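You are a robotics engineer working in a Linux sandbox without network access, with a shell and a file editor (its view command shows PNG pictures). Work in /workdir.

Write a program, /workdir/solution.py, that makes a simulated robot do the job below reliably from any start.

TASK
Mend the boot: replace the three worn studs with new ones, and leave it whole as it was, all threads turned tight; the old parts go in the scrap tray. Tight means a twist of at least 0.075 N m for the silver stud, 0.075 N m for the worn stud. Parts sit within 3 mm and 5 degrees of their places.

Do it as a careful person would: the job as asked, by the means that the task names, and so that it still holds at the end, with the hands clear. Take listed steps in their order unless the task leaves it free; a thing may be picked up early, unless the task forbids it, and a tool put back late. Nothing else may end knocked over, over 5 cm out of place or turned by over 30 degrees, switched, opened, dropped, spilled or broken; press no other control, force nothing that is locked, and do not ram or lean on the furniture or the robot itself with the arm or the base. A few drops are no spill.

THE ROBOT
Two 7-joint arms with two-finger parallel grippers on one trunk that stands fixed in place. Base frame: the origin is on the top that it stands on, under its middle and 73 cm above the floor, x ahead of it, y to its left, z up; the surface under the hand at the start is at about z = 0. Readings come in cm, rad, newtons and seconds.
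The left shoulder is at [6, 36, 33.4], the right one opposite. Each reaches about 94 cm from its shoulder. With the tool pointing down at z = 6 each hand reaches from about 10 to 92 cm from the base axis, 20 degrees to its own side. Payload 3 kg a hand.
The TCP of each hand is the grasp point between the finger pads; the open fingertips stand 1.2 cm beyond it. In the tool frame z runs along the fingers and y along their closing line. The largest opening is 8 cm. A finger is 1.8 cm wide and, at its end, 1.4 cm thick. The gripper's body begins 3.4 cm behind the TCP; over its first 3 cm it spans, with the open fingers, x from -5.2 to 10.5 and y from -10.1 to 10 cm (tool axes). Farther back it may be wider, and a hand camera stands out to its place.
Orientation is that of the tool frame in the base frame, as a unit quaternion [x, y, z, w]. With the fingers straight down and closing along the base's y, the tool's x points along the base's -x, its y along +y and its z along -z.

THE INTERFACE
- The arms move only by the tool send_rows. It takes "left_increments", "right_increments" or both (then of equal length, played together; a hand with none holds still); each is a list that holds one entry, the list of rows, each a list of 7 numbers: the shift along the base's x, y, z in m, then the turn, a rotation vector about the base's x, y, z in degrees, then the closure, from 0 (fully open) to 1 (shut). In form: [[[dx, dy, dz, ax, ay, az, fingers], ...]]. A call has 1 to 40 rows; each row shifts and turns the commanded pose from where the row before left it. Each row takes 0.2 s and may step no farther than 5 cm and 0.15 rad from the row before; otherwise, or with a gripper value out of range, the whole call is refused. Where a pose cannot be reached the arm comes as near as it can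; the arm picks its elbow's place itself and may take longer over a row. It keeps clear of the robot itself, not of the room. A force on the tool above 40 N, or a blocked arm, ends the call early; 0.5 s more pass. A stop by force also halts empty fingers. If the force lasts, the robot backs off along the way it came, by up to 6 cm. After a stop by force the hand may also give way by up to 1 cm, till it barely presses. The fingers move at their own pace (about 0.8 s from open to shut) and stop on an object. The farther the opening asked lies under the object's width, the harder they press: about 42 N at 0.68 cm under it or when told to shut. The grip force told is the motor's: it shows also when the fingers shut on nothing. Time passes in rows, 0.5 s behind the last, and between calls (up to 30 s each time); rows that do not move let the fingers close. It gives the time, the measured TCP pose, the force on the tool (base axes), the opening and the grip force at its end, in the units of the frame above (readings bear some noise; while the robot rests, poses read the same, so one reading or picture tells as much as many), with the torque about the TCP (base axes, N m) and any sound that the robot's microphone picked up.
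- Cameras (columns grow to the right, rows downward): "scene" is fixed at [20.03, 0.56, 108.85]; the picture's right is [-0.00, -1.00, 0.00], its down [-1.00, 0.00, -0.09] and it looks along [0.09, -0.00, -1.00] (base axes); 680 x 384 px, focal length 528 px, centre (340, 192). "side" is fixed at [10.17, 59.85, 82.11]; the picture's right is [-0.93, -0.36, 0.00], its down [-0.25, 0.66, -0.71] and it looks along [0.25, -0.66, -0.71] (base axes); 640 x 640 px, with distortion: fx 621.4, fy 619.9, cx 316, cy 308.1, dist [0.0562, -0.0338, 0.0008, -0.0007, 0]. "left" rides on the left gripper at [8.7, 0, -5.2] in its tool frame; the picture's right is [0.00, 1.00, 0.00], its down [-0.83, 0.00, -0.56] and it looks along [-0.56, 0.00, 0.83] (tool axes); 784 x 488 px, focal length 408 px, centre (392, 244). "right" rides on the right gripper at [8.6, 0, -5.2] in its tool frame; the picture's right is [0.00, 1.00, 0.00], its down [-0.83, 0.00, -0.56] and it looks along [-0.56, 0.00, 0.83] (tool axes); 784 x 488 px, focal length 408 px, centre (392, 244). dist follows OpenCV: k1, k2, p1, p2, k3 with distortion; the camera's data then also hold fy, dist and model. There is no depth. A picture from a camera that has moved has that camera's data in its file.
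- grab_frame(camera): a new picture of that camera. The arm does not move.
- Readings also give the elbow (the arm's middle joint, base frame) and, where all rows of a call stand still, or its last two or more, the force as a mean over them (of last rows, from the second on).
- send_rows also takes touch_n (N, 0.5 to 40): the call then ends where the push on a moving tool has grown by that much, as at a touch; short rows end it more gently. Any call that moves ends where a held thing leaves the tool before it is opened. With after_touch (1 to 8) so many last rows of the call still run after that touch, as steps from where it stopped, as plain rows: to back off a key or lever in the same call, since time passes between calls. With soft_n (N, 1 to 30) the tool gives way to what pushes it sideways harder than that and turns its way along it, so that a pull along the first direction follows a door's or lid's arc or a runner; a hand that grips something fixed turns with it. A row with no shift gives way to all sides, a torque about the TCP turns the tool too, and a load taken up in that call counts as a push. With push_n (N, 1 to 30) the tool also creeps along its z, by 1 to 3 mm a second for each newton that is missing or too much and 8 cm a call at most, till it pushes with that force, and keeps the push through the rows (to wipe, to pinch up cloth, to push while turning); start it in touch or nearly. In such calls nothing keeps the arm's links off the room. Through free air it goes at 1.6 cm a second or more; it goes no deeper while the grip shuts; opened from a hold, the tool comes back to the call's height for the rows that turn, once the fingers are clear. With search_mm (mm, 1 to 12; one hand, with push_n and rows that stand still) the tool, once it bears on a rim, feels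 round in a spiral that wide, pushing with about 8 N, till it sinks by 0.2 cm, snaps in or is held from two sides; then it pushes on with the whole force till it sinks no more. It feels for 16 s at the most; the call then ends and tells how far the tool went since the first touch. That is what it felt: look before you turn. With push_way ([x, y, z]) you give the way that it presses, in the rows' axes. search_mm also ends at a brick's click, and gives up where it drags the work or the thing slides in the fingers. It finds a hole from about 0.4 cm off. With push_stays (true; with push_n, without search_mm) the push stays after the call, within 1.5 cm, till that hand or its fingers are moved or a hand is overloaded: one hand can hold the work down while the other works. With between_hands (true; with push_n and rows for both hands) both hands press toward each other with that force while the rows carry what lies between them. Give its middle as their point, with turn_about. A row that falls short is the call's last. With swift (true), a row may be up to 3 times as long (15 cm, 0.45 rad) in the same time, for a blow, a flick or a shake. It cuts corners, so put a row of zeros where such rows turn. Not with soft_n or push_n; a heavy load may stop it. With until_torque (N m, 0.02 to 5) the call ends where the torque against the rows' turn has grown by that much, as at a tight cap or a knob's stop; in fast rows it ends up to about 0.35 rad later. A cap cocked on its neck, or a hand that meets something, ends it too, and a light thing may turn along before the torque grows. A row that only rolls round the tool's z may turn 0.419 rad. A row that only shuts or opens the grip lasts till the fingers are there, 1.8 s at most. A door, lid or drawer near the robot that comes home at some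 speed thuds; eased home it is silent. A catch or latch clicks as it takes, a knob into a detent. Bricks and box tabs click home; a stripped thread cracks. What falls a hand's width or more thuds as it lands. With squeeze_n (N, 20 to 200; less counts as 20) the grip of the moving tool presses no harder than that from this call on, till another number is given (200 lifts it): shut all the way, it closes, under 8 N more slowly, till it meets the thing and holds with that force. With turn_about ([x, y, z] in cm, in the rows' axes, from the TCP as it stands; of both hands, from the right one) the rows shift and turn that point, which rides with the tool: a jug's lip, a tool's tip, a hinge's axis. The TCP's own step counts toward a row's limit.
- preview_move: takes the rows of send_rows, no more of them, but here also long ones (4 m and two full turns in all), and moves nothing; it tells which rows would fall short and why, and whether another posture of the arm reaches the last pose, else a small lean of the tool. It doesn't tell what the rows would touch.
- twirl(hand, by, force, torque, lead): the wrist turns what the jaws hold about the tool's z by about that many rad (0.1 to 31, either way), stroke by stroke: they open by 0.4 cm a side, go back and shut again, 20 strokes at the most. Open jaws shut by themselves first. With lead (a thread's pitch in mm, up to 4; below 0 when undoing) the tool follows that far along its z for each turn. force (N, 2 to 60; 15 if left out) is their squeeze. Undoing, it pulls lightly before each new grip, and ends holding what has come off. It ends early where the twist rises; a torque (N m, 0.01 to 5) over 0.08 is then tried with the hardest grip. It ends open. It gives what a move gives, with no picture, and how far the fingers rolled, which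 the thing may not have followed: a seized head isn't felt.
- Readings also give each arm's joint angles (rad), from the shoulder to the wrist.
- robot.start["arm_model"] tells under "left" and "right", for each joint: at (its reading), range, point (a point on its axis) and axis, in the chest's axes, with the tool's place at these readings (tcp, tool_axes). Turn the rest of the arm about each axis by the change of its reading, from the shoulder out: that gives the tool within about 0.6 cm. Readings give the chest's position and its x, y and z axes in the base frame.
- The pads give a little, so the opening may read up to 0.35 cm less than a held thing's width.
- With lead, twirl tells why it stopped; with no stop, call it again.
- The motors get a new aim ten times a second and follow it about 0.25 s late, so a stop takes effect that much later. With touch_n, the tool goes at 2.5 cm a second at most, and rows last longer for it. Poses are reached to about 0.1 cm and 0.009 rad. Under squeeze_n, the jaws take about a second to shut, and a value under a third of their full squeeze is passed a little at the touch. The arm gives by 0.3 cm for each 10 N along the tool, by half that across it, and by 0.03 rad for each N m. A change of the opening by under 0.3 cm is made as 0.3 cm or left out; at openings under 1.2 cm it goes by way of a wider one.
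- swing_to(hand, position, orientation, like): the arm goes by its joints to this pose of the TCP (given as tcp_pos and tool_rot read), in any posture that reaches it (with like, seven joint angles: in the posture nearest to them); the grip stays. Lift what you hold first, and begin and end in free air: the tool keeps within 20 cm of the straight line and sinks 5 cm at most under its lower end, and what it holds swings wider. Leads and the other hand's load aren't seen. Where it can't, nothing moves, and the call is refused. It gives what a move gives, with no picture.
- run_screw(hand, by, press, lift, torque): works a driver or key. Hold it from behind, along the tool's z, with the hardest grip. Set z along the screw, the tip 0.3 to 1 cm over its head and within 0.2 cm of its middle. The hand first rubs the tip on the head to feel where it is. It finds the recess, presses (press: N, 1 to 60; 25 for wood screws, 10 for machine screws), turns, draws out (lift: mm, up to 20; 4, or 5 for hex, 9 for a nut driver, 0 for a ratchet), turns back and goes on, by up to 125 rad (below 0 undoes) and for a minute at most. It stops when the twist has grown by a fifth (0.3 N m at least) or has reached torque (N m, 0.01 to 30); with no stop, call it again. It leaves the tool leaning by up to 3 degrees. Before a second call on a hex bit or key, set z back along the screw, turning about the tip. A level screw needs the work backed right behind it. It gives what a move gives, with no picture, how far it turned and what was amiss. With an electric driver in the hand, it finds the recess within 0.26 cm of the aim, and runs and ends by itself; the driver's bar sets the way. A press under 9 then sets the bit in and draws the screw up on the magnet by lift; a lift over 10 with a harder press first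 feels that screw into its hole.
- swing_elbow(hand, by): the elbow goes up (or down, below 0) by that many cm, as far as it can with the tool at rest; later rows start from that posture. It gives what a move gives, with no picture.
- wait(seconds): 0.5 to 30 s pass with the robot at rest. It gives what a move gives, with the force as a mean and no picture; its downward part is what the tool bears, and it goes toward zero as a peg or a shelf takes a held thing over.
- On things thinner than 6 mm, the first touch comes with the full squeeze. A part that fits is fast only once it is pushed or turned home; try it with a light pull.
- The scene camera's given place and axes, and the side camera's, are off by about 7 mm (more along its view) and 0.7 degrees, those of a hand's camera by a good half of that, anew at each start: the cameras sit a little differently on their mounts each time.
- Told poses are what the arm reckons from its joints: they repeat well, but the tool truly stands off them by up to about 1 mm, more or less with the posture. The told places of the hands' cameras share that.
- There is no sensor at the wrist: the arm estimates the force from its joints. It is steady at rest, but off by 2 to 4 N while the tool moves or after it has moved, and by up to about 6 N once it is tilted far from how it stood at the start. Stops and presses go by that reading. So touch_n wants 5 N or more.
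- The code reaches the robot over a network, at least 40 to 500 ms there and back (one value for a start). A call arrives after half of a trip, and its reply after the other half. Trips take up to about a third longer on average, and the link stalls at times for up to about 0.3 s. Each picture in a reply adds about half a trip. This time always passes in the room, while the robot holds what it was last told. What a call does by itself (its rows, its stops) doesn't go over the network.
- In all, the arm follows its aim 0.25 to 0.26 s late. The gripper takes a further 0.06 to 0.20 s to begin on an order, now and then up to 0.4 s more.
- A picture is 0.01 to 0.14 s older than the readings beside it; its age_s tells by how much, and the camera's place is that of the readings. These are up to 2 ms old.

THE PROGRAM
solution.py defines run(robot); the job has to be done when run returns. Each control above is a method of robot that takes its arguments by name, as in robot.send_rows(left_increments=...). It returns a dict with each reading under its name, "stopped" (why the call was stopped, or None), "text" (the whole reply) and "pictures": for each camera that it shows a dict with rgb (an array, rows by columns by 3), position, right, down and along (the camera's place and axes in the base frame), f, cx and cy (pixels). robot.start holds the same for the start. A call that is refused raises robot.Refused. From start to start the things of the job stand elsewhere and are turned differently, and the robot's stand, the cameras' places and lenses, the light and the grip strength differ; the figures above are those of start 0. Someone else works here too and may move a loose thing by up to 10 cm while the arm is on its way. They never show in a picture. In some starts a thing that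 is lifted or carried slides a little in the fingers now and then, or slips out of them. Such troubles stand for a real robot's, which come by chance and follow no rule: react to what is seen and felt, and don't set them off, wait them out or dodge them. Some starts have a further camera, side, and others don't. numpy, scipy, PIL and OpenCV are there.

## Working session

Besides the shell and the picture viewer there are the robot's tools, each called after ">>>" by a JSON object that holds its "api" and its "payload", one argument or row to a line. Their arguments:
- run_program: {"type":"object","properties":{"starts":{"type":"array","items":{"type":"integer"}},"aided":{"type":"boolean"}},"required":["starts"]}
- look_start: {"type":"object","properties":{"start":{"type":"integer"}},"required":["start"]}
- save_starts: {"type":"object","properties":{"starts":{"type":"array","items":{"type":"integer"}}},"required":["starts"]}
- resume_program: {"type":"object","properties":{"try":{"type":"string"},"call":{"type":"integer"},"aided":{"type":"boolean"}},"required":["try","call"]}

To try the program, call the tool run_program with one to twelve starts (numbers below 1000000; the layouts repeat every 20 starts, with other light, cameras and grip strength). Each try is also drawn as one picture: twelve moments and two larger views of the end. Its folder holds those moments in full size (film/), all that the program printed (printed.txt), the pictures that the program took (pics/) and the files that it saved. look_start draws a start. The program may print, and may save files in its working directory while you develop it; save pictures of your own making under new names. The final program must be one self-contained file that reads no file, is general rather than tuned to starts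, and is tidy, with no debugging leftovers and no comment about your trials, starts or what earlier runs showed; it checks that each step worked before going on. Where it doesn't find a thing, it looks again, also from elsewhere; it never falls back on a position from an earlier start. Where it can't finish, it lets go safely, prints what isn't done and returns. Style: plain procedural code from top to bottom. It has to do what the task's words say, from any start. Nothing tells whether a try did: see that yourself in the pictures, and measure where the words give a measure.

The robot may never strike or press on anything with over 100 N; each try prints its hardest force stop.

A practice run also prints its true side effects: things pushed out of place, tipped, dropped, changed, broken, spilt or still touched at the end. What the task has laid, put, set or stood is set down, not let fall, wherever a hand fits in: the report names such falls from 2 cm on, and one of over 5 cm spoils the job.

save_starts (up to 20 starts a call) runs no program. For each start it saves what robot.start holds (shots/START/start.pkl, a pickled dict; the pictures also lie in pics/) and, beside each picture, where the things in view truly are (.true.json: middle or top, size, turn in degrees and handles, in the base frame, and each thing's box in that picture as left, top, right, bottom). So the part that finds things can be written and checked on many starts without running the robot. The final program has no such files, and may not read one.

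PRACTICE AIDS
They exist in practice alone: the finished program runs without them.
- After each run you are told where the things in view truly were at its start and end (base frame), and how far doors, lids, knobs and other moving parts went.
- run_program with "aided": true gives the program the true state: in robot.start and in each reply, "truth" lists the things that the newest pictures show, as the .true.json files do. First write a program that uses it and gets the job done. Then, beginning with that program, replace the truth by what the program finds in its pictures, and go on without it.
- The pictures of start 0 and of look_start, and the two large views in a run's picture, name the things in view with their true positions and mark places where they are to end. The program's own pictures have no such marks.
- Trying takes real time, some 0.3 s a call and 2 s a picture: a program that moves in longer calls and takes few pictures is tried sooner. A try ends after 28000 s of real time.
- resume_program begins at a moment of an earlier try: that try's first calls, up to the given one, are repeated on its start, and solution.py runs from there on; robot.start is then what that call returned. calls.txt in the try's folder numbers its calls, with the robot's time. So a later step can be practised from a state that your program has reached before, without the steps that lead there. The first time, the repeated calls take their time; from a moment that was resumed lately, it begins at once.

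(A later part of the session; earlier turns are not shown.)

View /workdir/tmp/a.png

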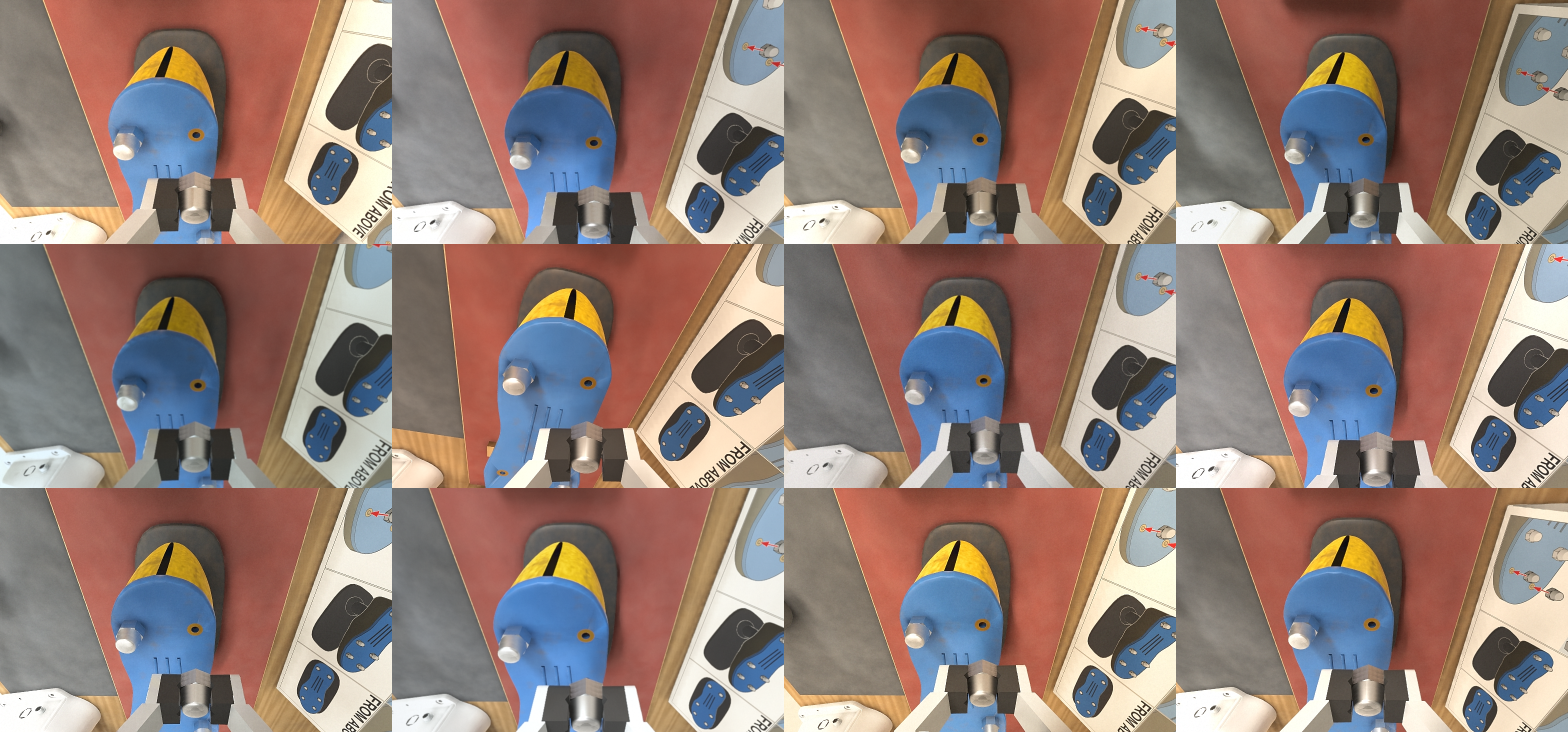

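```bash
cd /workdir && wc -l main.py dev.py && sed -n 1,420p main.py
```

```text
  815 main.py
   78 dev.py
  893 total
"""Replaces the worn studs of a football boot with new ones.

One hand unscrews the worn studs and sets them into the scrap tray. The other then takes
the new studs from their rack and screws them in. All seeing is done with the hand cameras.
Lengths are in cm and angles in degrees, unless a comment says otherwise.
"""
import cv2
import numpy as np
from scipy.optimize import least_squares, minimize
from scipy.spatial.transform import Rotation

# The parts. A stud's place is the middle of the underside of its hexagon.
STUDS_TO_REPLACE = 3
HEX_RADIUS, HEX_HEIGHT, SHANK = 0.924, 0.8, 0.6
CONES = {'new': ((0.61, 1.70), (0.52, 1.80)), 'worn': ((0.70, 1.08), (0.62, 1.18))}
SHANK_RADIUS = 0.24
SOCKET_RADII = (0.56, 0.27)
TOP_COLOUR = {'new': 'silver', 'worn': 'brown', 'socket': 'brass'}
BOARD_TONE = np.array([1.0, 0.56, 0.49])
THREAD_PITCH = 0.1
TORQUE = 0.12           # N m
LOW = 2.4               # first guess at the height of small things on the table

# The robot.
SIDE = {'left': 1, 'right': -1}
DOWN = Rotation.from_quat([0, 1, 0, 0])
UP = np.array([0.0, 0.0, 1.0])
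FINGERTIP = 1.25        # from the TCP to the end of the fingers
TIP_GAP = 0.15          # left under the fingertips when they hold a stud
OPENING = 2.8           # takes a stud and clears its neighbours
HOVER = 5.3             # height of the TCP over a thing for a close look
FINGER_ROW = 340        # the fingers fill the hand's picture from this row on
NO_SHIFT = np.zeros((1, 2))
LOOKOUTS = ((35, 0, 40), (35, -18, 40), (35, 18, 40), (45, -8, 42), (45, 8, 42))

state = {}


class GiveUp(Exception):
    """The job cannot be finished."""


# ---------------------------------------------------------------- moving

def command(name, **arguments):
    state['now'] = getattr(state['robot'], name)(**arguments)
    return state['now']


def position(hand):
    return np.array(state['now'][hand + '_tcp_pos'], float)


def rotation(hand):
    return Rotation.from_quat(state['now'][hand + '_tool_rot'])


def holding(hand):
    return state['closure'][hand] == 1 and state['now'][hand + '_width'] > 0.3


def wrap(angle, period=360):
    return (angle + period / 2) % period - period / 2


def orientation(yaw, pitch=0):
    return Rotation.from_euler('ZY', [yaw, pitch], degrees=True) * DOWN


def pointing(yaw, pitch=0):
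    return orientation(yaw, pitch).apply(UP)


def middle_yaw(hand, point):
    """The yaw that puts the wrist in the middle of its range at this point."""
    heading = np.degrees(np.arctan2(point[1] - 36 * SIDE[hand], point[0] - 6))
    return heading - 45 * SIDE[hand]


def yaw_and_pitch(hand):
    """The tool's angles, with the yaw counted as the wrist is wound."""
    yaw, pitch, _ = (rotation(hand) * DOWN.inv()).as_euler('ZYX', degrees=True)
    wrist = np.degrees(state['now'][hand + '_joint angles'][6])
    rough = middle_yaw(hand, position(hand)) + SIDE[hand] * (wrist + 45)
    return rough + wrap(yaw - rough), pitch


def send(hand, steps, **options):
    """Plays steps of (shift, turn) with the grip kept. Tells whether they were stopped."""
    rows = [[*(np.asarray(shift, float) / 100).tolist(), *np.asarray(turn, float).tolist(),
             state['closure'][hand]] for shift, turn in steps]
    for first in range(0, len(rows), 40):
        increments = {hand + '_increments': [rows[first:first + 40]]}
        if command('send_rows', **increments, **options)['stopped']:
            return True
    return False


def set_opening(hand, width):
    state['closure'][hand] = 1 - width / 8
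    send(hand, [(np.zeros(3), np.zeros(3))] * 2)


def move(hand, target, yaw=None, pitch=None, step=3.0, **options):
    """Moves in a straight line. Tells whether the hand got there."""
    target = np.asarray(target, float)
    if yaw is None:
        yaw, pitch = yaw_and_pitch(hand)
    goal = np.array([yaw, pitch or 0.0])
    for _ in range(3):
        way, start = target - position(hand), np.array(yaw_and_pitch(hand))
        count = int(max(np.linalg.norm(way) / step, np.linalg.norm(goal - start) / 7)) + 1
        poses = [rotation(hand)] + [orientation(*a) for a in np.linspace(start, goal, count + 1)[1:]]
        turns = [np.degrees((after * before.inv()).as_rotvec()) for before, after in zip(poses, poses[1:])]
        if send(hand, [(way / count, turn) for turn in turns], **options):
            return False
        miss = np.linalg.norm(target - position(hand))
        twist = np.degrees((poses[-1] * rotation(hand).inv()).magnitude())
        if miss < 0.14 and twist < 1:
            break
    return miss < 0.3 and twist < 2


def travel_height():
    return state['sole_z'] + 7.5


def rise(hand):
    x, y, z = position(hand)
    for _ in range(2):
        if z < travel_height() - 1 and move(hand, (x, y, travel_height())):
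            break


def travel(hand, target, yaw, pitch=0):
    """Goes up clear of the boot and then across, to a point at the travel height or higher."""
    rise(hand)
    return move(hand, target, yaw, pitch, step=4.0) or move(hand, target, yaw, pitch, step=4.0)


def feel_down(hand, depth):
    """Sinks slowly till the hand touches something. Tells whether it did."""
    return send(hand, [(-0.1 * UP, np.zeros(3))] * int(depth / 0.1), touch_n=6)


def park(hand):
    travel(hand, (55, 38 * SIDE[hand], 52), 0)


def roomy_pose(hand, point, yaws=range(0, 360, 15), pitches=(0,)):
    """The yaw and pitch among the choices that suit the wrist and keep the hand off the boot."""
    outline = [(x, y) for x in (-5.2, 5.2) for y in np.linspace(-10.1, 10.1, 9)]
    outline += [(0, -10.1), (0, 10.1), (11.5, -3.5), (11.5, 3.5), (8, -3.5), (8, 3.5)]
    body = np.array([(x, y, z) for x, y in outline for z in (-3.4, -8, -13)])
    middle = middle_yaw(hand, point)

    def merit(pose):
        room = min(max(-inside(state['sole'], corner), corner[2] - state['sole_z'] - 2)
                   for corner in point + orientation(*pose).apply(body))
        return min(room, 3) - abs(pose[0] - middle) / 100 - abs(pose[1]) / 50

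    wound = [middle + wrap(yaw - middle) for yaw in yaws]
    return max(((yaw, pitch) for yaw in wound if abs(yaw - middle) < 130 for pitch in pitches), key=merit)


# ---------------------------------------------------------------- camera geometry

def snap(hand):
    picture = dict(state['robot'].grab_frame(camera=hand)['pictures'][hand], hand=hand)
    picture['rgb'] = np.ascontiguousarray(picture['rgb'], np.uint8)
    return picture


def camera(picture, mount=None):
    """The camera's place and axes, corrected for how it sits on its mount."""
    mount = state['mount'][picture['hand']] if mount is None else mount
    axes = np.array([picture['right'], picture['down'], picture['along']], float).T
    return picture['position'] + axes @ mount[:3], axes @ Rotation.from_rotvec(mount[3:]).as_matrix()


def project(picture, points, mount=None):
    eye, axes = camera(picture, mount)
    local = (np.asarray(points) - eye) @ axes
    return local[..., :2] / local[..., 2:] * picture['f'] + [picture['cx'], picture['cy']]


def on_level(eye, point, z):
    """Where the line of sight from the eye through the point meets the height z."""
    return eye + (point - eye) * (z - eye[2]) / (point[..., 2:] - eye[2])


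def unproject(picture, pixels, z):
    eye, axes = camera(picture)
    flat = (np.asarray(pixels, float) - [picture['cx'], picture['cy']]) / picture['f']
    return on_level(eye, eye + flat @ axes[:, :2].T + axes[:, 2], z)


def in_view(picture, point):
    column, row = project(picture, point)
    return 20 < column < picture['rgb'].shape[1] - 20 and 20 < row < FINGER_ROW - 10


def crossing(sightings):
    """The point nearest to the lines of sight, and how far the farthest of them misses it."""
    rays = [(seen['at'] - seen['eye']) / np.linalg.norm(seen['at'] - seen['eye']) for seen in sightings]
    across = [np.eye(3) - np.outer(ray, ray) for ray in rays]
    point = np.linalg.solve(sum(across), sum(a @ seen['eye'] for a, seen in zip(across, sightings)))
    return point, max(np.linalg.norm(a @ (point - seen['eye'])) for a, seen in zip(across, sightings))


def inside(outline, point):
    """How deep a point lies within an outline; negative outside."""
    return cv2.pointPolygonTest(outline, (float(point[0]), float(point[1])), True)


# ---------------------------------------------------------------- finding things by colour

def reddish(r, g, b):
    return (r > 1.4 * g) & (g - b < 0.33 * (r - b))


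def balance_white(picture):
    """Learns a camera's colour cast from the red board."""
    pixels = picture['rgb'].reshape(-1, 3).astype(float)
    board = pixels[reddish(*pixels.T)]
    if len(board) > 20000:
        tone = np.median(board, 0)
        state['gain'][picture['hand']] = BOARD_TONE / tone * tone[1] / BOARD_TONE[1]


def colours(picture):
    if 'colours' not in picture:
        rgb = cv2.GaussianBlur(picture['rgb'].astype(np.float32), (0, 0), 1.0) + 1
        r, g, b = np.moveaxis(rgb * state['gain'][picture['hand']], 2, 0)
        red = reddish(r, g, b)
        picture['colours'] = {
            'red': red,
            'blue': (b > 1.3 * r) & (b > 1.12 * g),
            'yellow': ~red & (b < 0.53 * g),
            'brown': ~red & (b < 0.7 * r),
            'brass': ~red & (b < 0.92 * r),
            'silver': (b > 0.74 * r) & (b < 1.3 * r) & (g > 90),
        }
    return picture['colours']


def patches(picture, mask, z):
    """The patches of a mask as they would lie at the height z, the largest first."""
    mask = cv2.morphologyEx(mask[:FINGER_ROW].astype(np.uint8), cv2.MORPH_OPEN, np.ones((3, 3), np.uint8))
    found = []
    for contour in cv2.findContours(mask, cv2.RETR_EXTERNAL, cv2.CHAIN_APPROX_NONE)[0]:
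        pixels = contour[:, 0]
        outline = unproject(picture, pixels, z)[:, :2].astype(np.float32)
        moments = cv2.moments(outline)
        if moments['m00'] > 0.05:
            found.append({
                'area': moments['m00'], 'outline': outline, 'contour': contour, 'eye': camera(picture)[0],
                'at': np.array([moments['m10'] / moments['m00'], moments['m01'] / moments['m00'], z]),
                'whole': pixels.min() > 0 and (pixels.max(0) < np.array(mask.shape[::-1]) - 1).all()})
    return sorted(found, key=lambda patch: -patch['area'])


def region(picture, contour):
    return cv2.fillPoly(np.zeros(picture['rgb'].shape[:2], np.uint8), [contour], 1) > 0


def disc(picture, point, radius):
    """A round stencil as wide as this radius shows at the point."""
    size = 2 * int(radius * pixels_per_cm(picture, point)) + 1
    return cv2.getStructuringElement(cv2.MORPH_ELLIPSE, (size, size))


def pixels_per_cm(picture, point):
    eye, axes = camera(picture)
    return picture['f'] / ((point - eye) @ axes[:, 2])


def sole_in(picture, z):
    found = patches(picture, colours(picture)['blue'], z)
    return found[0] if found and found[0]['whole'] and len(found[0]['contour']) > 200 else None


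def tray_in(picture):
    for patch in patches(picture, colours(picture)['yellow'], LOW):
        sides = cv2.minAreaRect(patch['outline'])[1]
        if patch['whole'] and 100 < patch['area'] < 220 and patch['area'] > 0.85 * sides[0] * sides[1]:
            return patch
    return None


def scrap_in(picture, tray):
    """The patches that worn studs make in the tray."""
    floor, light = region(picture, tray['contour']), picture['rgb'][..., :2].mean(2)
    dull = floor & ~colours(picture)['yellow'] & (light < np.median(light[floor]))
    return [patch for patch in patches(picture, dull, LOW) if 0.8 < patch['area'] < 12]


def board_region(picture):
    """The part of the picture that the red board takes up, with all that stands on it."""
    pieces = [patch['contour'] for patch in patches(picture, colours(picture)['red'], LOW) if patch['area'] > 40]
    return region(picture, cv2.convexHull(np.vstack(pieces))) if pieces else np.zeros_like(colours(picture)['red'])


def rack_in(picture):
    tones = colours(picture)
    for patch in patches(picture, board_region(picture) & tones['brown'] & ~tones['yellow'], LOW):
        narrow, long = sorted(cv2.minAreaRect(patch['outline'])[1])
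        if patch['whole'] and 2.2 < narrow < 6 and 12 < long < 22:
            return patch
    return None


# ---------------------------------------------------------------- finding things by their edges

def ring(radius, z, count=24):
    angles = np.arange(count) * 2 * np.pi / count
    return np.column_stack([radius * np.cos(angles), radius * np.sin(angles), np.full(count, z)])


def model_edges(picture, kind, place, axes):
    """The edges that a stud or socket in this pose would show, as pairs of pixels."""
    if kind == 'socket':
        rims = [project(picture, place + ring(radius, 0)) for radius in SOCKET_RADII]
        return np.concatenate([np.stack([rim, np.roll(rim, 1, 0)], 1) for rim in rims])
    shape = np.vstack([ring(HEX_RADIUS, 0, 6), ring(HEX_RADIUS, HEX_HEIGHT, 6)]
                      + [ring(radius, z) for radius, z in CONES[kind]]) @ axes.T
    pixels = project(picture, place + shape)
    hull = cv2.convexHull(pixels.astype(np.float32))[:, 0]
    edges = list(zip(hull, np.roll(hull, 1, 0)))
    if abs(axes[2, 2]) < 0.5:
        shank = project(picture, place + np.vstack([ring(SHANK_RADIUS, z) for z in (0, -SHANK)]) @ axes.T)
        stub = cv2.convexHull(shank.astype(np.float32))[:, 0]
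        edges += [(a, b) for a, b in zip(stub, np.roll(stub, 1, 0)) if inside(hull, (a + b) / 2) < -1]
    elif kind == 'new':
        rim = pixels[12:36]
        near = (shape[12:36] - shape[12:36].mean(0)) @ (camera(picture)[0] - place) > 0
        edges += list(zip(rim[near], np.roll(rim, 1, 0)[near]))
    flats = (shape[:6] + np.roll(shape[:6], 1, 0)) / 2
    facing = np.sum((camera(picture)[0] - place - flats) * flats, 1) > 0
    for i in np.flatnonzero(facing):
        edges.append((pixels[6 + i], pixels[6 + (i - 1) % 6]))
        if facing[(i + 1) % 6]:
            edges.append((pixels[i], pixels[6 + i]))
    return np.array(edges, float)


def edge_match(picture, edges, shifts):
    """How well the picture bears these edges out, from 0 to 1, for each shift in pixels."""
    if 'slopes' not in picture:
        light = cv2.GaussianBlur(np.log(picture['rgb'].astype(np.float32) + 20), (0, 0), 1.0)
        picture['slopes'] = cv2.Sobel(light, cv2.CV_32F, 1, 0) / 8, cv2.Sobel(light, cv2.CV_32F, 0, 1) / 8
    spans = edges[:, 1] - edges[:, 0]
    lengths = np.linalg.norm(spans, axis=1) + 1e-6
    counts = np.ceil(lengths / 2).astype(int)
    edge = np.repeat(np.arange(len(edges)), counts)
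    along = (np.arange(len(edge)) - np.repeat(np.cumsum(counts) - counts, counts) + 0.5) / counts[edge]
    points = (edges[edge, 0] + along[:, None] * spans[edge] + shifts[:, None]).astype(np.float32)
    slope_x, slope_y = (cv2.remap(slope, points, None, cv2.INTER_LINEAR) for slope in picture['slopes'])
    ways = (spans / lengths[:, None])[edge].astype(np.float32)
    contrast = np.linalg.norm(slope_x * ways[:, 1:] - slope_y * ways[:, :1], axis=2)
    return np.average(contrast / (contrast + 0.08), axis=1, weights=(lengths / counts)[edge])


def upright(turn):
    return Rotation.from_euler('z', turn, degrees=True).as_matrix()


def lying(heading):
    """The axes of a stud that lies on a flat, with its cone toward the heading."""
    return Rotation.from_euler('ZYZ', [heading, 95, 30], degrees=True).as_matrix()


def share(picture, colour, place, radius, shifts=NO_SHIFT):
    """The share of a level disc that shows in this colour, for each shift in pixels."""
    pixels = project(picture, place + np.vstack([ring(radius, 0), ring(radius * 0.7, 0)])) + shifts[:, None]
    mask = colours(picture)[colour].astype(np.float32)
    return cv2.remap(mask, pixels.astype(np.float32), None, cv2.INTER_NEAREST).mean(1)


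def square(reach, step):
    span = np.arange(-(reach // step), reach // step + 1) * step
    return np.stack(np.meshgrid(span, span), -1).reshape(-1, 2)


def polish(match, first, steps):
    """Climbs from the first guess to the nearest best match. Gives the values and their score."""
    options = {'initial_simplex': np.vstack([np.zeros(len(steps)), np.eye(len(steps))]), 'xatol': 0.1, 'fatol': 1e-3}
    fit = minimize(lambda way: -match(first + way * steps), np.zeros(len(steps)), method='Nelder-Mead', options=options)
    return first + fit.x * steps, -fit.fun


def sight(picture, kind, guess, reach, pose=upright, turns=(0, 60), sizes=(0.88, 1.06)):
    """Fits a stud with the axes pose(turn), or a socket, near the guess and at its height. None if none is there."""
    z, scale = guess[2], pixels_per_cm(picture, guess)
    height = 0 if kind == 'socket' else CONES[kind][-1][1]

    def match(values, shifts=NO_SHIFT):
        edges = model_edges(picture, kind, np.array([*values[:2], z]), pose(values[2]))
        middle = (edges.min((0, 1)) + edges.max((0, 1))) / 2
        return edge_match(picture, middle + (edges - middle) * np.clip(values[3], *sizes), shifts)

    def tint(values, shifts=NO_SHIFT):
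        axis = pose(values[2])[:, 2]
        return share(picture, TOP_COLOUR[kind], [*values[:2], z] + axis * height * (1 + axis[2]) / 2, 0.5, shifts)

    place = guess
    for shifts, step, factors, weight in ((square(reach * scale, 2), 10, [0.97], 0.3),
                                        (square(0.12 * scale, 1), 6, [0.92, 0.96, 1.0], 0.05)):
        trials = [(*place[:2], turn, size) for turn in (np.arange(*turns, step) if height else [0]) for size in factors]
        scores = np.array([match(trial, shifts) + weight * tint(trial, shifts) for trial in trials])
        best_trial, best_shift = np.unravel_index(scores.argmax(), scores.shape)
        place = unproject(picture, project(picture, place) + shifts[best_shift], z)
    values, score = polish(lambda trial: match(trial)[0], [*place[:2], *trials[best_trial][2:]],
                           np.array([0.03, 0.03, 3, 0.02]))
    if score < 0.42 or tint(values)[0] < 0.4:
        return None
    return {'kind': kind, 'at': np.array([*values[:2], z]), 'turn': values[2], 'score': score,
            'eye': camera(picture)[0]}
```

```bash
cd /workdir && sed -n 420,900p main.py
```

```text
def sight_held(hand, picture, grasp):
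    """Finds, in tool axes, the eye and the new stud between the fingers, and the pitch that sets it upright."""
    tcp, tool = position(hand), rotation(hand)
    roll = 30 if state['now'][hand + '_width'] > 1.6 else 0

    def pose(pitch):
        return (tool * Rotation.from_euler('YZ', [180 - pitch, roll], degrees=True)).as_matrix()

    found = {'eye': tool.inv().apply(camera(picture)[0] - tcp)}
    stud = sight(picture, 'new', tcp + tool.apply(grasp['at']), 0.8, pose, grasp['pitch'] + np.array([-20, 21]), (1, 1))
    if stud:
        found.update(at=tool.inv().apply(stud['at'] - tcp) * [1, 0, 1], pitch=stud['turn'])
    return found


def things_on_sole(picture, sole):
    """The studs and empty sockets that show on the sole."""
    z, tones = sole['at'][2], colours(picture)
    whole = cv2.morphologyEx(region(picture, sole['contour']).astype(np.uint8), cv2.MORPH_CLOSE,
                             disc(picture, sole['at'], 1.5)) > 0
    things = []
    for patch in patches(picture, whole & ~tones['blue'], z):
        if not 0.3 < patch['area'] < 6:
            continue
        fits = [sight(picture, kind, on_level(patch['eye'], patch['at'], z + middle) - middle * UP, 0.4)
                for kind, middle in (('new', 1.5), ('worn', 0.6), ('socket', 0))]
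        # The round top of a stud can pass for a socket, so a socket has to fit clearly better.
        thing = max(filter(None, fits), key=lambda fit: fit['score'] - 0.1 * (fit['kind'] == 'socket'), default=None)
        if thing and all(np.linalg.norm(thing['at'] - other['at']) > 1.5 for other in things):
            things.append(thing)
    return things


def studs_in_rack(picture, rack):
    top = CONES['new'][-1][1]
    near = cv2.dilate(region(picture, cv2.convexHull(rack['contour'])).astype(np.uint8), disc(picture, rack['at'], 0.5))
    spots = patches(picture, (near > 0) & colours(picture)['silver'], LOW + top)
    studs = [sight(picture, 'new', spot['at'] - top * UP, 0.7) for spot in spots if 0.25 < spot['area'] < 4]
    return [stud for stud in studs if stud]


# ---------------------------------------------------------------- looking round

def look_around(hand, near):
    """Yields pictures of the table from above, beginning over the point given."""
    for place in [(*near[:2], LOOKOUTS[0][2]), *LOOKOUTS]:
        travel(hand, place, 0, 20)
        picture = snap(hand)
        balance_white(picture)
        yield picture


def measure_sole_height(hand):
    for picture in look_around(hand, LOOKOUTS[0]):
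        if not sole_in(picture, LOW):
            continue
        move(hand, position(hand) + [0, -6 * SIDE[hand], 0], 0, 20)
        soles = [sole_in(view, LOW) for view in (picture, snap(hand))]
        if all(soles):
            middle, miss = crossing(soles)
            if miss < 0.5 and LOW < middle[2] < 28:
                state['sole_z'], state['boot'] = middle[2], middle
                return
    raise GiveUp('the boot was not found')


def survey_boot(hand):
    """Finds the sole anew and gives what is on it."""
    for picture in look_around(hand, state['boot']):
        sole = sole_in(picture, state['sole_z'])
        if sole and 130 < sole['area'] < 320:
            state['sole'], state['boot'] = cv2.convexHull(sole['outline']), sole['at']
            things = things_on_sole(picture, sole)
            if len(things) >= 2 * STUDS_TO_REPLACE:
                return things
    raise GiveUp('the studs and sockets of the boot were not all found')


def search(hand, name, finder):
    """Finds the tray or the rack from high above."""
    for picture in look_around(hand, state.get(name, state['boot'])):
        found = finder(picture)
        if found:
            state[name] = found['at']
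            return
    raise GiveUp(f'the {name} was not found')


def look_down_on(hand, name, finder):
    """Brings the hand over the tray or the rack and gives a picture with the find in it."""
    for _ in range(3):
        yaw, _ = roomy_pose(hand, state[name])
        travel(hand, [*state[name][:2], travel_height()] + 3 * orientation(yaw).as_matrix()[:, 0], yaw)
        picture = snap(hand)
        found = finder(picture)
        if found:
            state[name] = found['at']
            return picture, found
        search(hand, name, finder)
    raise GiveUp(f'the {name} cannot be made out from close by')


def fit_mount(hand, things, sightings, felt_z=None):
    """Finds the camera mount and the places of the things that best explain the sightings."""
    def errors(values):
        mount, z, places = values[:6], values[6], values[7:].reshape(-1, 2)
        misses = [project(view, [*places[number], z], mount) - pixel for view, number, pixel in sightings]
        return np.concatenate([*misses, mount[:3] / 0.4, mount[3:] / 0.007, [(z - felt_z) / 0.01 if felt_z else 0]])

    first = np.concatenate([state['mount'][hand], [felt_z or state['sole_z']], *(thing['at'][:2] for thing in things)])
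    fit = least_squares(errors, first, loss='soft_l1', x_scale='jac')
    good = np.linalg.norm(fit.fun[:-7].reshape(-1, 2), axis=1) < 3
    if good.sum() < 12 or good.mean() < 0.8:
        return False
    state['mount'][hand], state['sole_z'] = fit.x[:6], fit.x[6]
    for thing, place in zip(things, fit.x[7:].reshape(-1, 2)):
        thing['at'] = np.array([*place, state['sole_z']])
    return True


def calibrate(hand):
    """Learns how the hand's camera sits from views of the sole from all round and a touch on it."""
    set_opening(hand, OPENING)
    for _ in range(3):
        things = survey_boot(hand)
        pivot = min(things, key=lambda thing: np.linalg.norm(thing['at'] - state['boot']))
        middle, sightings = middle_yaw(hand, pivot['at']), []
        for turn, pitch, height in ((0, 25, 8), (-90, 0, 7), (0, 0, 7), (90, 0, 7), (45, 20, 12)):
            travel(hand, pivot['at'] - height * pointing(middle + turn, pitch), middle + turn, pitch)
            picture = snap(hand)
            for number, thing in enumerate(things):
                seen = in_view(picture, thing['at']) and sight(picture, thing['kind'], thing['at'], 1.3)
                if seen:
                    sightings.append((picture, number, project(picture, seen['at'])))
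        if (fit_mount(hand, things, sightings) and look_closely(hand, pivot['kind'], pivot['at'], middle, 0.4)
                and straddle(hand, pivot['at'], middle, 1.0)
                and fit_mount(hand, things, sightings, position(hand)[2] - FINGERTIP)):
            return
    raise GiveUp(f'the {hand} camera could not be calibrated')


def look_closely(hand, kind, guess, yaw, reach=1.0):
    if not move(hand, guess + HOVER * UP, yaw, touch_n=None if guess[2] > state['sole_z'] - 1 else 10):
        return None
    return sight(snap(hand), kind, guess, reach)


# ---------------------------------------------------------------- handling studs

def flats_yaw(stud, near):
    """The yaw nearest to the one given that puts the fingers on two flats of the stud."""
    return near + wrap(stud['turn'] - near, 60)


def straddle(hand, place, yaw, leeway=0.55):
    """Lowers the open fingers round a stud till they touch what it stands on, at about the height expected."""
    level = place + FINGERTIP * UP
    if not (move(hand, level + 3 * UP, yaw) and move(hand, level + (leeway + 0.15) * UP, yaw, touch_n=10)):
        return False
    return feel_down(hand, 2 * leeway + 0.4) and abs(position(hand)[2] - level[2]) < leeway


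def grip(hand):
    """Shuts the fingers. Tells whether they hold a stud by its hexagon."""
    set_opening(hand, 0)
    return 1.3 < state['now'][hand + '_width'] < 1.9


def let_go(hand):
    set_opening(hand, OPENING)
    rise(hand)


def comes_away(hand):
    """Lifts what the fingers hold a little. Tells whether it came along freely."""
    return not send(hand, [(0.2 * UP, np.zeros(3))] * 6, touch_n=12) and holding(hand)


def unscrew(hand, stud):
    """Takes a worn stud off the boot. Tells whether the hand holds it."""
    set_opening(hand, OPENING)
    middle = middle_yaw(hand, stud['at'])
    travel(hand, [*stud['at'][:2], travel_height()], middle)
    stud = look_closely(hand, 'worn', stud['at'], middle)
    if not stud or not straddle(hand, stud['at'], flats_yaw(stud, middle)):
        return False
    move(hand, [*stud['at'][:2], position(hand)[2] + TIP_GAP], flats_yaw(stud, middle))
    if grip(hand):
        for _ in range(5):
            reply = command('twirl', hand=hand, by=-17, force=30, lead=-5 * THREAD_PITCH)
            if 'come off' in (reply['stopped'] or '') and comes_away(hand):
                return True
    let_go(hand)
    return False


def free_spot(picture, tray, yaw):
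    """The place in the tray where the fingers have the most room."""
    others = scrap_in(picture, tray)
    finger = 1.8 * orientation(yaw).as_matrix()[:2, 1]

    def room(spot):
        points = (spot - finger, spot, spot + finger)
        return min([inside(tray['outline'], point) - 0.8 for point in points]
                   + [-inside(other['outline'], point) for other in others for point in points])

    grid = np.arange(-4.5, 4.6, 0.5)
    return np.array([*max((tray['at'][:2] + (x, y) for x in grid for y in grid), key=room), LOW])


def scrap(hand):
    """Sets the stud in the hand down in the tray."""
    for _ in range(4):
        picture, tray = look_down_on(hand, 'tray', tray_in)
        if not holding(hand):
            return
        yaw, _ = roomy_pose(hand, tray['at'])
        spot = free_spot(picture, tray, yaw)
        move(hand, [*spot[:2], travel_height()], yaw)
        command('swing_elbow', hand=hand, by=20)
        if (move(hand, spot + 7 * UP, yaw, touch_n=10) and share(snap(hand), 'yellow', spot - 0.8 * UP, 1.6)[0] > 0.8
                and move(hand, spot + 2.5 * UP, yaw, touch_n=10) and feel_down(hand, 3)):
            set_opening(hand, 2.2)
            rise(hand)
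            return
    raise GiveUp('a worn stud could not be set down in the tray')


def take_from_rack(hand):
    """Picks a new stud from the rack. Gives how the hand holds it, or None."""
    set_opening(hand, OPENING)
    studs = studs_in_rack(*look_down_on(hand, 'rack', rack_in))
    if not studs:
        return None
    stud = afar = min(studs, key=lambda stud: stud['at'][0])
    for _ in range(3):
        yaw, _ = roomy_pose(hand, stud['at'], stud['turn'] + np.arange(0, 360, 60))
        travel(hand, [*stud['at'][:2], travel_height()], yaw)
        command('swing_elbow', hand=hand, by=20)
        stud = look_closely(hand, 'new', stud['at'], yaw)
        if not stud:
            return None
        if abs(flats_yaw(stud, yaw) - yaw) < 12:
            break
    yaw = flats_yaw(stud, yaw)
    stud['at'] = on_level(stud['eye'], stud['at'], np.clip(crossing([afar, stud])[0][2], LOW - 1, LOW + 1))
    if not straddle(hand, stud['at'], yaw):
        return None
    place = on_level(stud['eye'], stud['at'], position(hand)[2] - FINGERTIP)
    move(hand, place + (FINGERTIP + TIP_GAP) * UP, yaw)
    if grip(hand) and comes_away(hand):
        return {'at': (FINGERTIP + TIP_GAP) * UP, 'pitch': 0}
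    let_go(hand)
    return None


def set_on_socket(hand, socket, grasp, yaw, pitch):
    """Lowers the held stud till its tip rests on the socket. Gives the way from the TCP to the tip, or None."""
    eye, offset = orientation(yaw, pitch).apply([grasp['eye'], grasp['at']])
    for _ in range(2):
        move(hand, socket + (SHANK + 0.7) * UP - offset, yaw, pitch, touch_n=10)
        if not feel_down(hand, 1.7):
            return None
        offset = on_level(eye, offset, socket[2] + SHANK - position(hand)[2])
        if np.linalg.norm((position(hand) + offset - socket)[:2]) < 0.15:
            break
    return offset - SHANK * UP


def thread_takes(hand, tip):
    """Turns the stud a little under a light push, and tries it with a light pull."""
    send(hand, [(np.zeros(3), -6 * UP)] * 5, push_n=5, push_way=[0, 0, -1], turn_about=tip.tolist())
    send(hand, [(0.05 * UP, np.zeros(3))] * 3)
    return send(hand, [(0.05 * UP, np.zeros(3))] * 12, touch_n=5) and holding(hand)


def start_thread(hand, socket, grasp):
    """Sets the stud in the hand on a socket and turns it till the thread takes. Gives its place, or None."""
    pitch = grasp['pitch']
    yaw, _ = roomy_pose(hand, socket['at'] + 2 * UP, pitches=[pitch])
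    travel(hand, socket['at'] + 4 * UP - 3.5 * pointing(yaw, pitch), yaw, pitch)
    for attempt in range(4):
        if not (holding(hand) and move(hand, socket['at'] - HOVER * pointing(yaw, pitch), yaw, pitch)):
            return None
        picture = snap(hand)
        socket = sight(picture, 'socket', socket['at'], 1.0)
        if not socket:
            return None
        grasp.update(sight_held(hand, picture, grasp))
        if abs(grasp['pitch'] - pitch) > (4 if attempt else 9):
            pitch = grasp['pitch']
        tip = set_on_socket(hand, socket['at'], grasp, yaw, pitch)
        if tip is not None and holding(hand) and thread_takes(hand, tip):
            set_opening(hand, OPENING)
            return socket['at'] + (SHANK - 0.05) * UP
        move(hand, position(hand) + 2 * UP)
    return None


def measure_stud(hand, guess):
    """Finds a silver stud on the boot, and its height, from two sides."""
    middle = middle_yaw(hand, guess)
    side = 1 if yaw_and_pitch(hand)[0] > middle else -1
    move(hand, [*position(hand)[:2], max(position(hand)[2], guess[2] + HOVER)])
    views = [look_closely(hand, 'new', guess, middle + turn * side) for turn in (70, -70)]
    if not all(views):
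        return None
    place, miss = crossing(views)
    return dict(views[1], at=place) if miss < 0.15 else None


def tighten(hand, place):
    """Screws a stud home, and notes its place once it is seated and stands the torque without turning."""
    for _ in range(7):
        stud = measure_stud(hand, place)
        if not stud:
            return
        place = stud['at']
        gap = max(place[2] - state['sole_z'], 0)
        level = np.array([*place[:2], state['sole_z'] + gap + FINGERTIP + TIP_GAP + 0.05])
        yaw = flats_yaw(stud, middle_yaw(hand, place))
        if not (move(hand, level + 2.5 * UP, yaw) and move(hand, level, yaw, touch_n=10) and grip(hand)):
            let_go(hand)
            continue
        turn = min(17, 2 * np.pi * gap / THREAD_PITCH + 6)
        reply = command('twirl', hand=hand, by=turn, force=25, torque=TORQUE, lead=10 * THREAD_PITCH)
        set_opening(hand, OPENING)
        if 'torque' in (reply['stopped'] or '') and gap < 0.12 and abs(reply['fingers rolled']) < 0.3:
            state['tight'].append(place)
            return


# ---------------------------------------------------------------- the job

def of_kind(things, kind):
    """The things of one kind, from the left to the right."""
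    return sorted((thing for thing in things if thing['kind'] == kind), key=lambda thing: -thing['at'][1])


def remove_worn_studs(hand):
    calibrate(hand)
    search(hand, 'tray', tray_in)
    for _ in range(4 * STUDS_TO_REPLACE):
        worn = of_kind(survey_boot(hand), 'worn')
        if not worn and len(scrap_in(*look_down_on(hand, 'tray', tray_in))) >= STUDS_TO_REPLACE:
            return
        if not worn:
            raise GiveUp('a worn stud is lost')
        if unscrew(hand, worn[0]):
            scrap(hand)
    raise GiveUp('not all worn studs came off')


def fit_new_studs(hand):
    calibrate(hand)
    search(hand, 'rack', rack_in)
    grasp = None
    for _ in range(4 * STUDS_TO_REPLACE):
        sockets = of_kind(survey_boot(hand), 'socket')
        if not sockets:
            return
        if not holding(hand):
            grasp = take_from_rack(hand)
        place = start_thread(hand, sockets[0], grasp) if grasp else None
        if place is not None:
            tighten(hand, place)
    raise GiveUp('not all sockets have a new stud')


def check_studs(hand):
    for _ in range(4):
        untried = [stud for stud in of_kind(survey_boot(hand), 'new')
                   if all(np.linalg.norm(stud['at'] - place) > 1.5 for place in state['tight'])]
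        if not untried:
            return
        set_opening(hand, OPENING)
        for stud in untried:
            travel(hand, [*stud['at'][:2], travel_height()], middle_yaw(hand, stud['at']))
            tighten(hand, stud['at'])
    raise GiveUp('not every stud is seated and tight')


def run(robot):
    state.update(robot=robot, now=robot.start, sole_z=28.0, tight=[], closure={hand: 0.0 for hand in SIDE},
                 mount={hand: np.zeros(6) for hand in SIDE}, gain={hand: np.ones(3) for hand in SIDE})
    try:
        park('left')
        measure_sole_height('right')
        remove_worn_studs('right')
        park('right')
        fit_new_studs('left')
        check_studs('left')
        park('left')
    except (GiveUp, robot.Refused) as reason:
        print('Not done:', reason)
```

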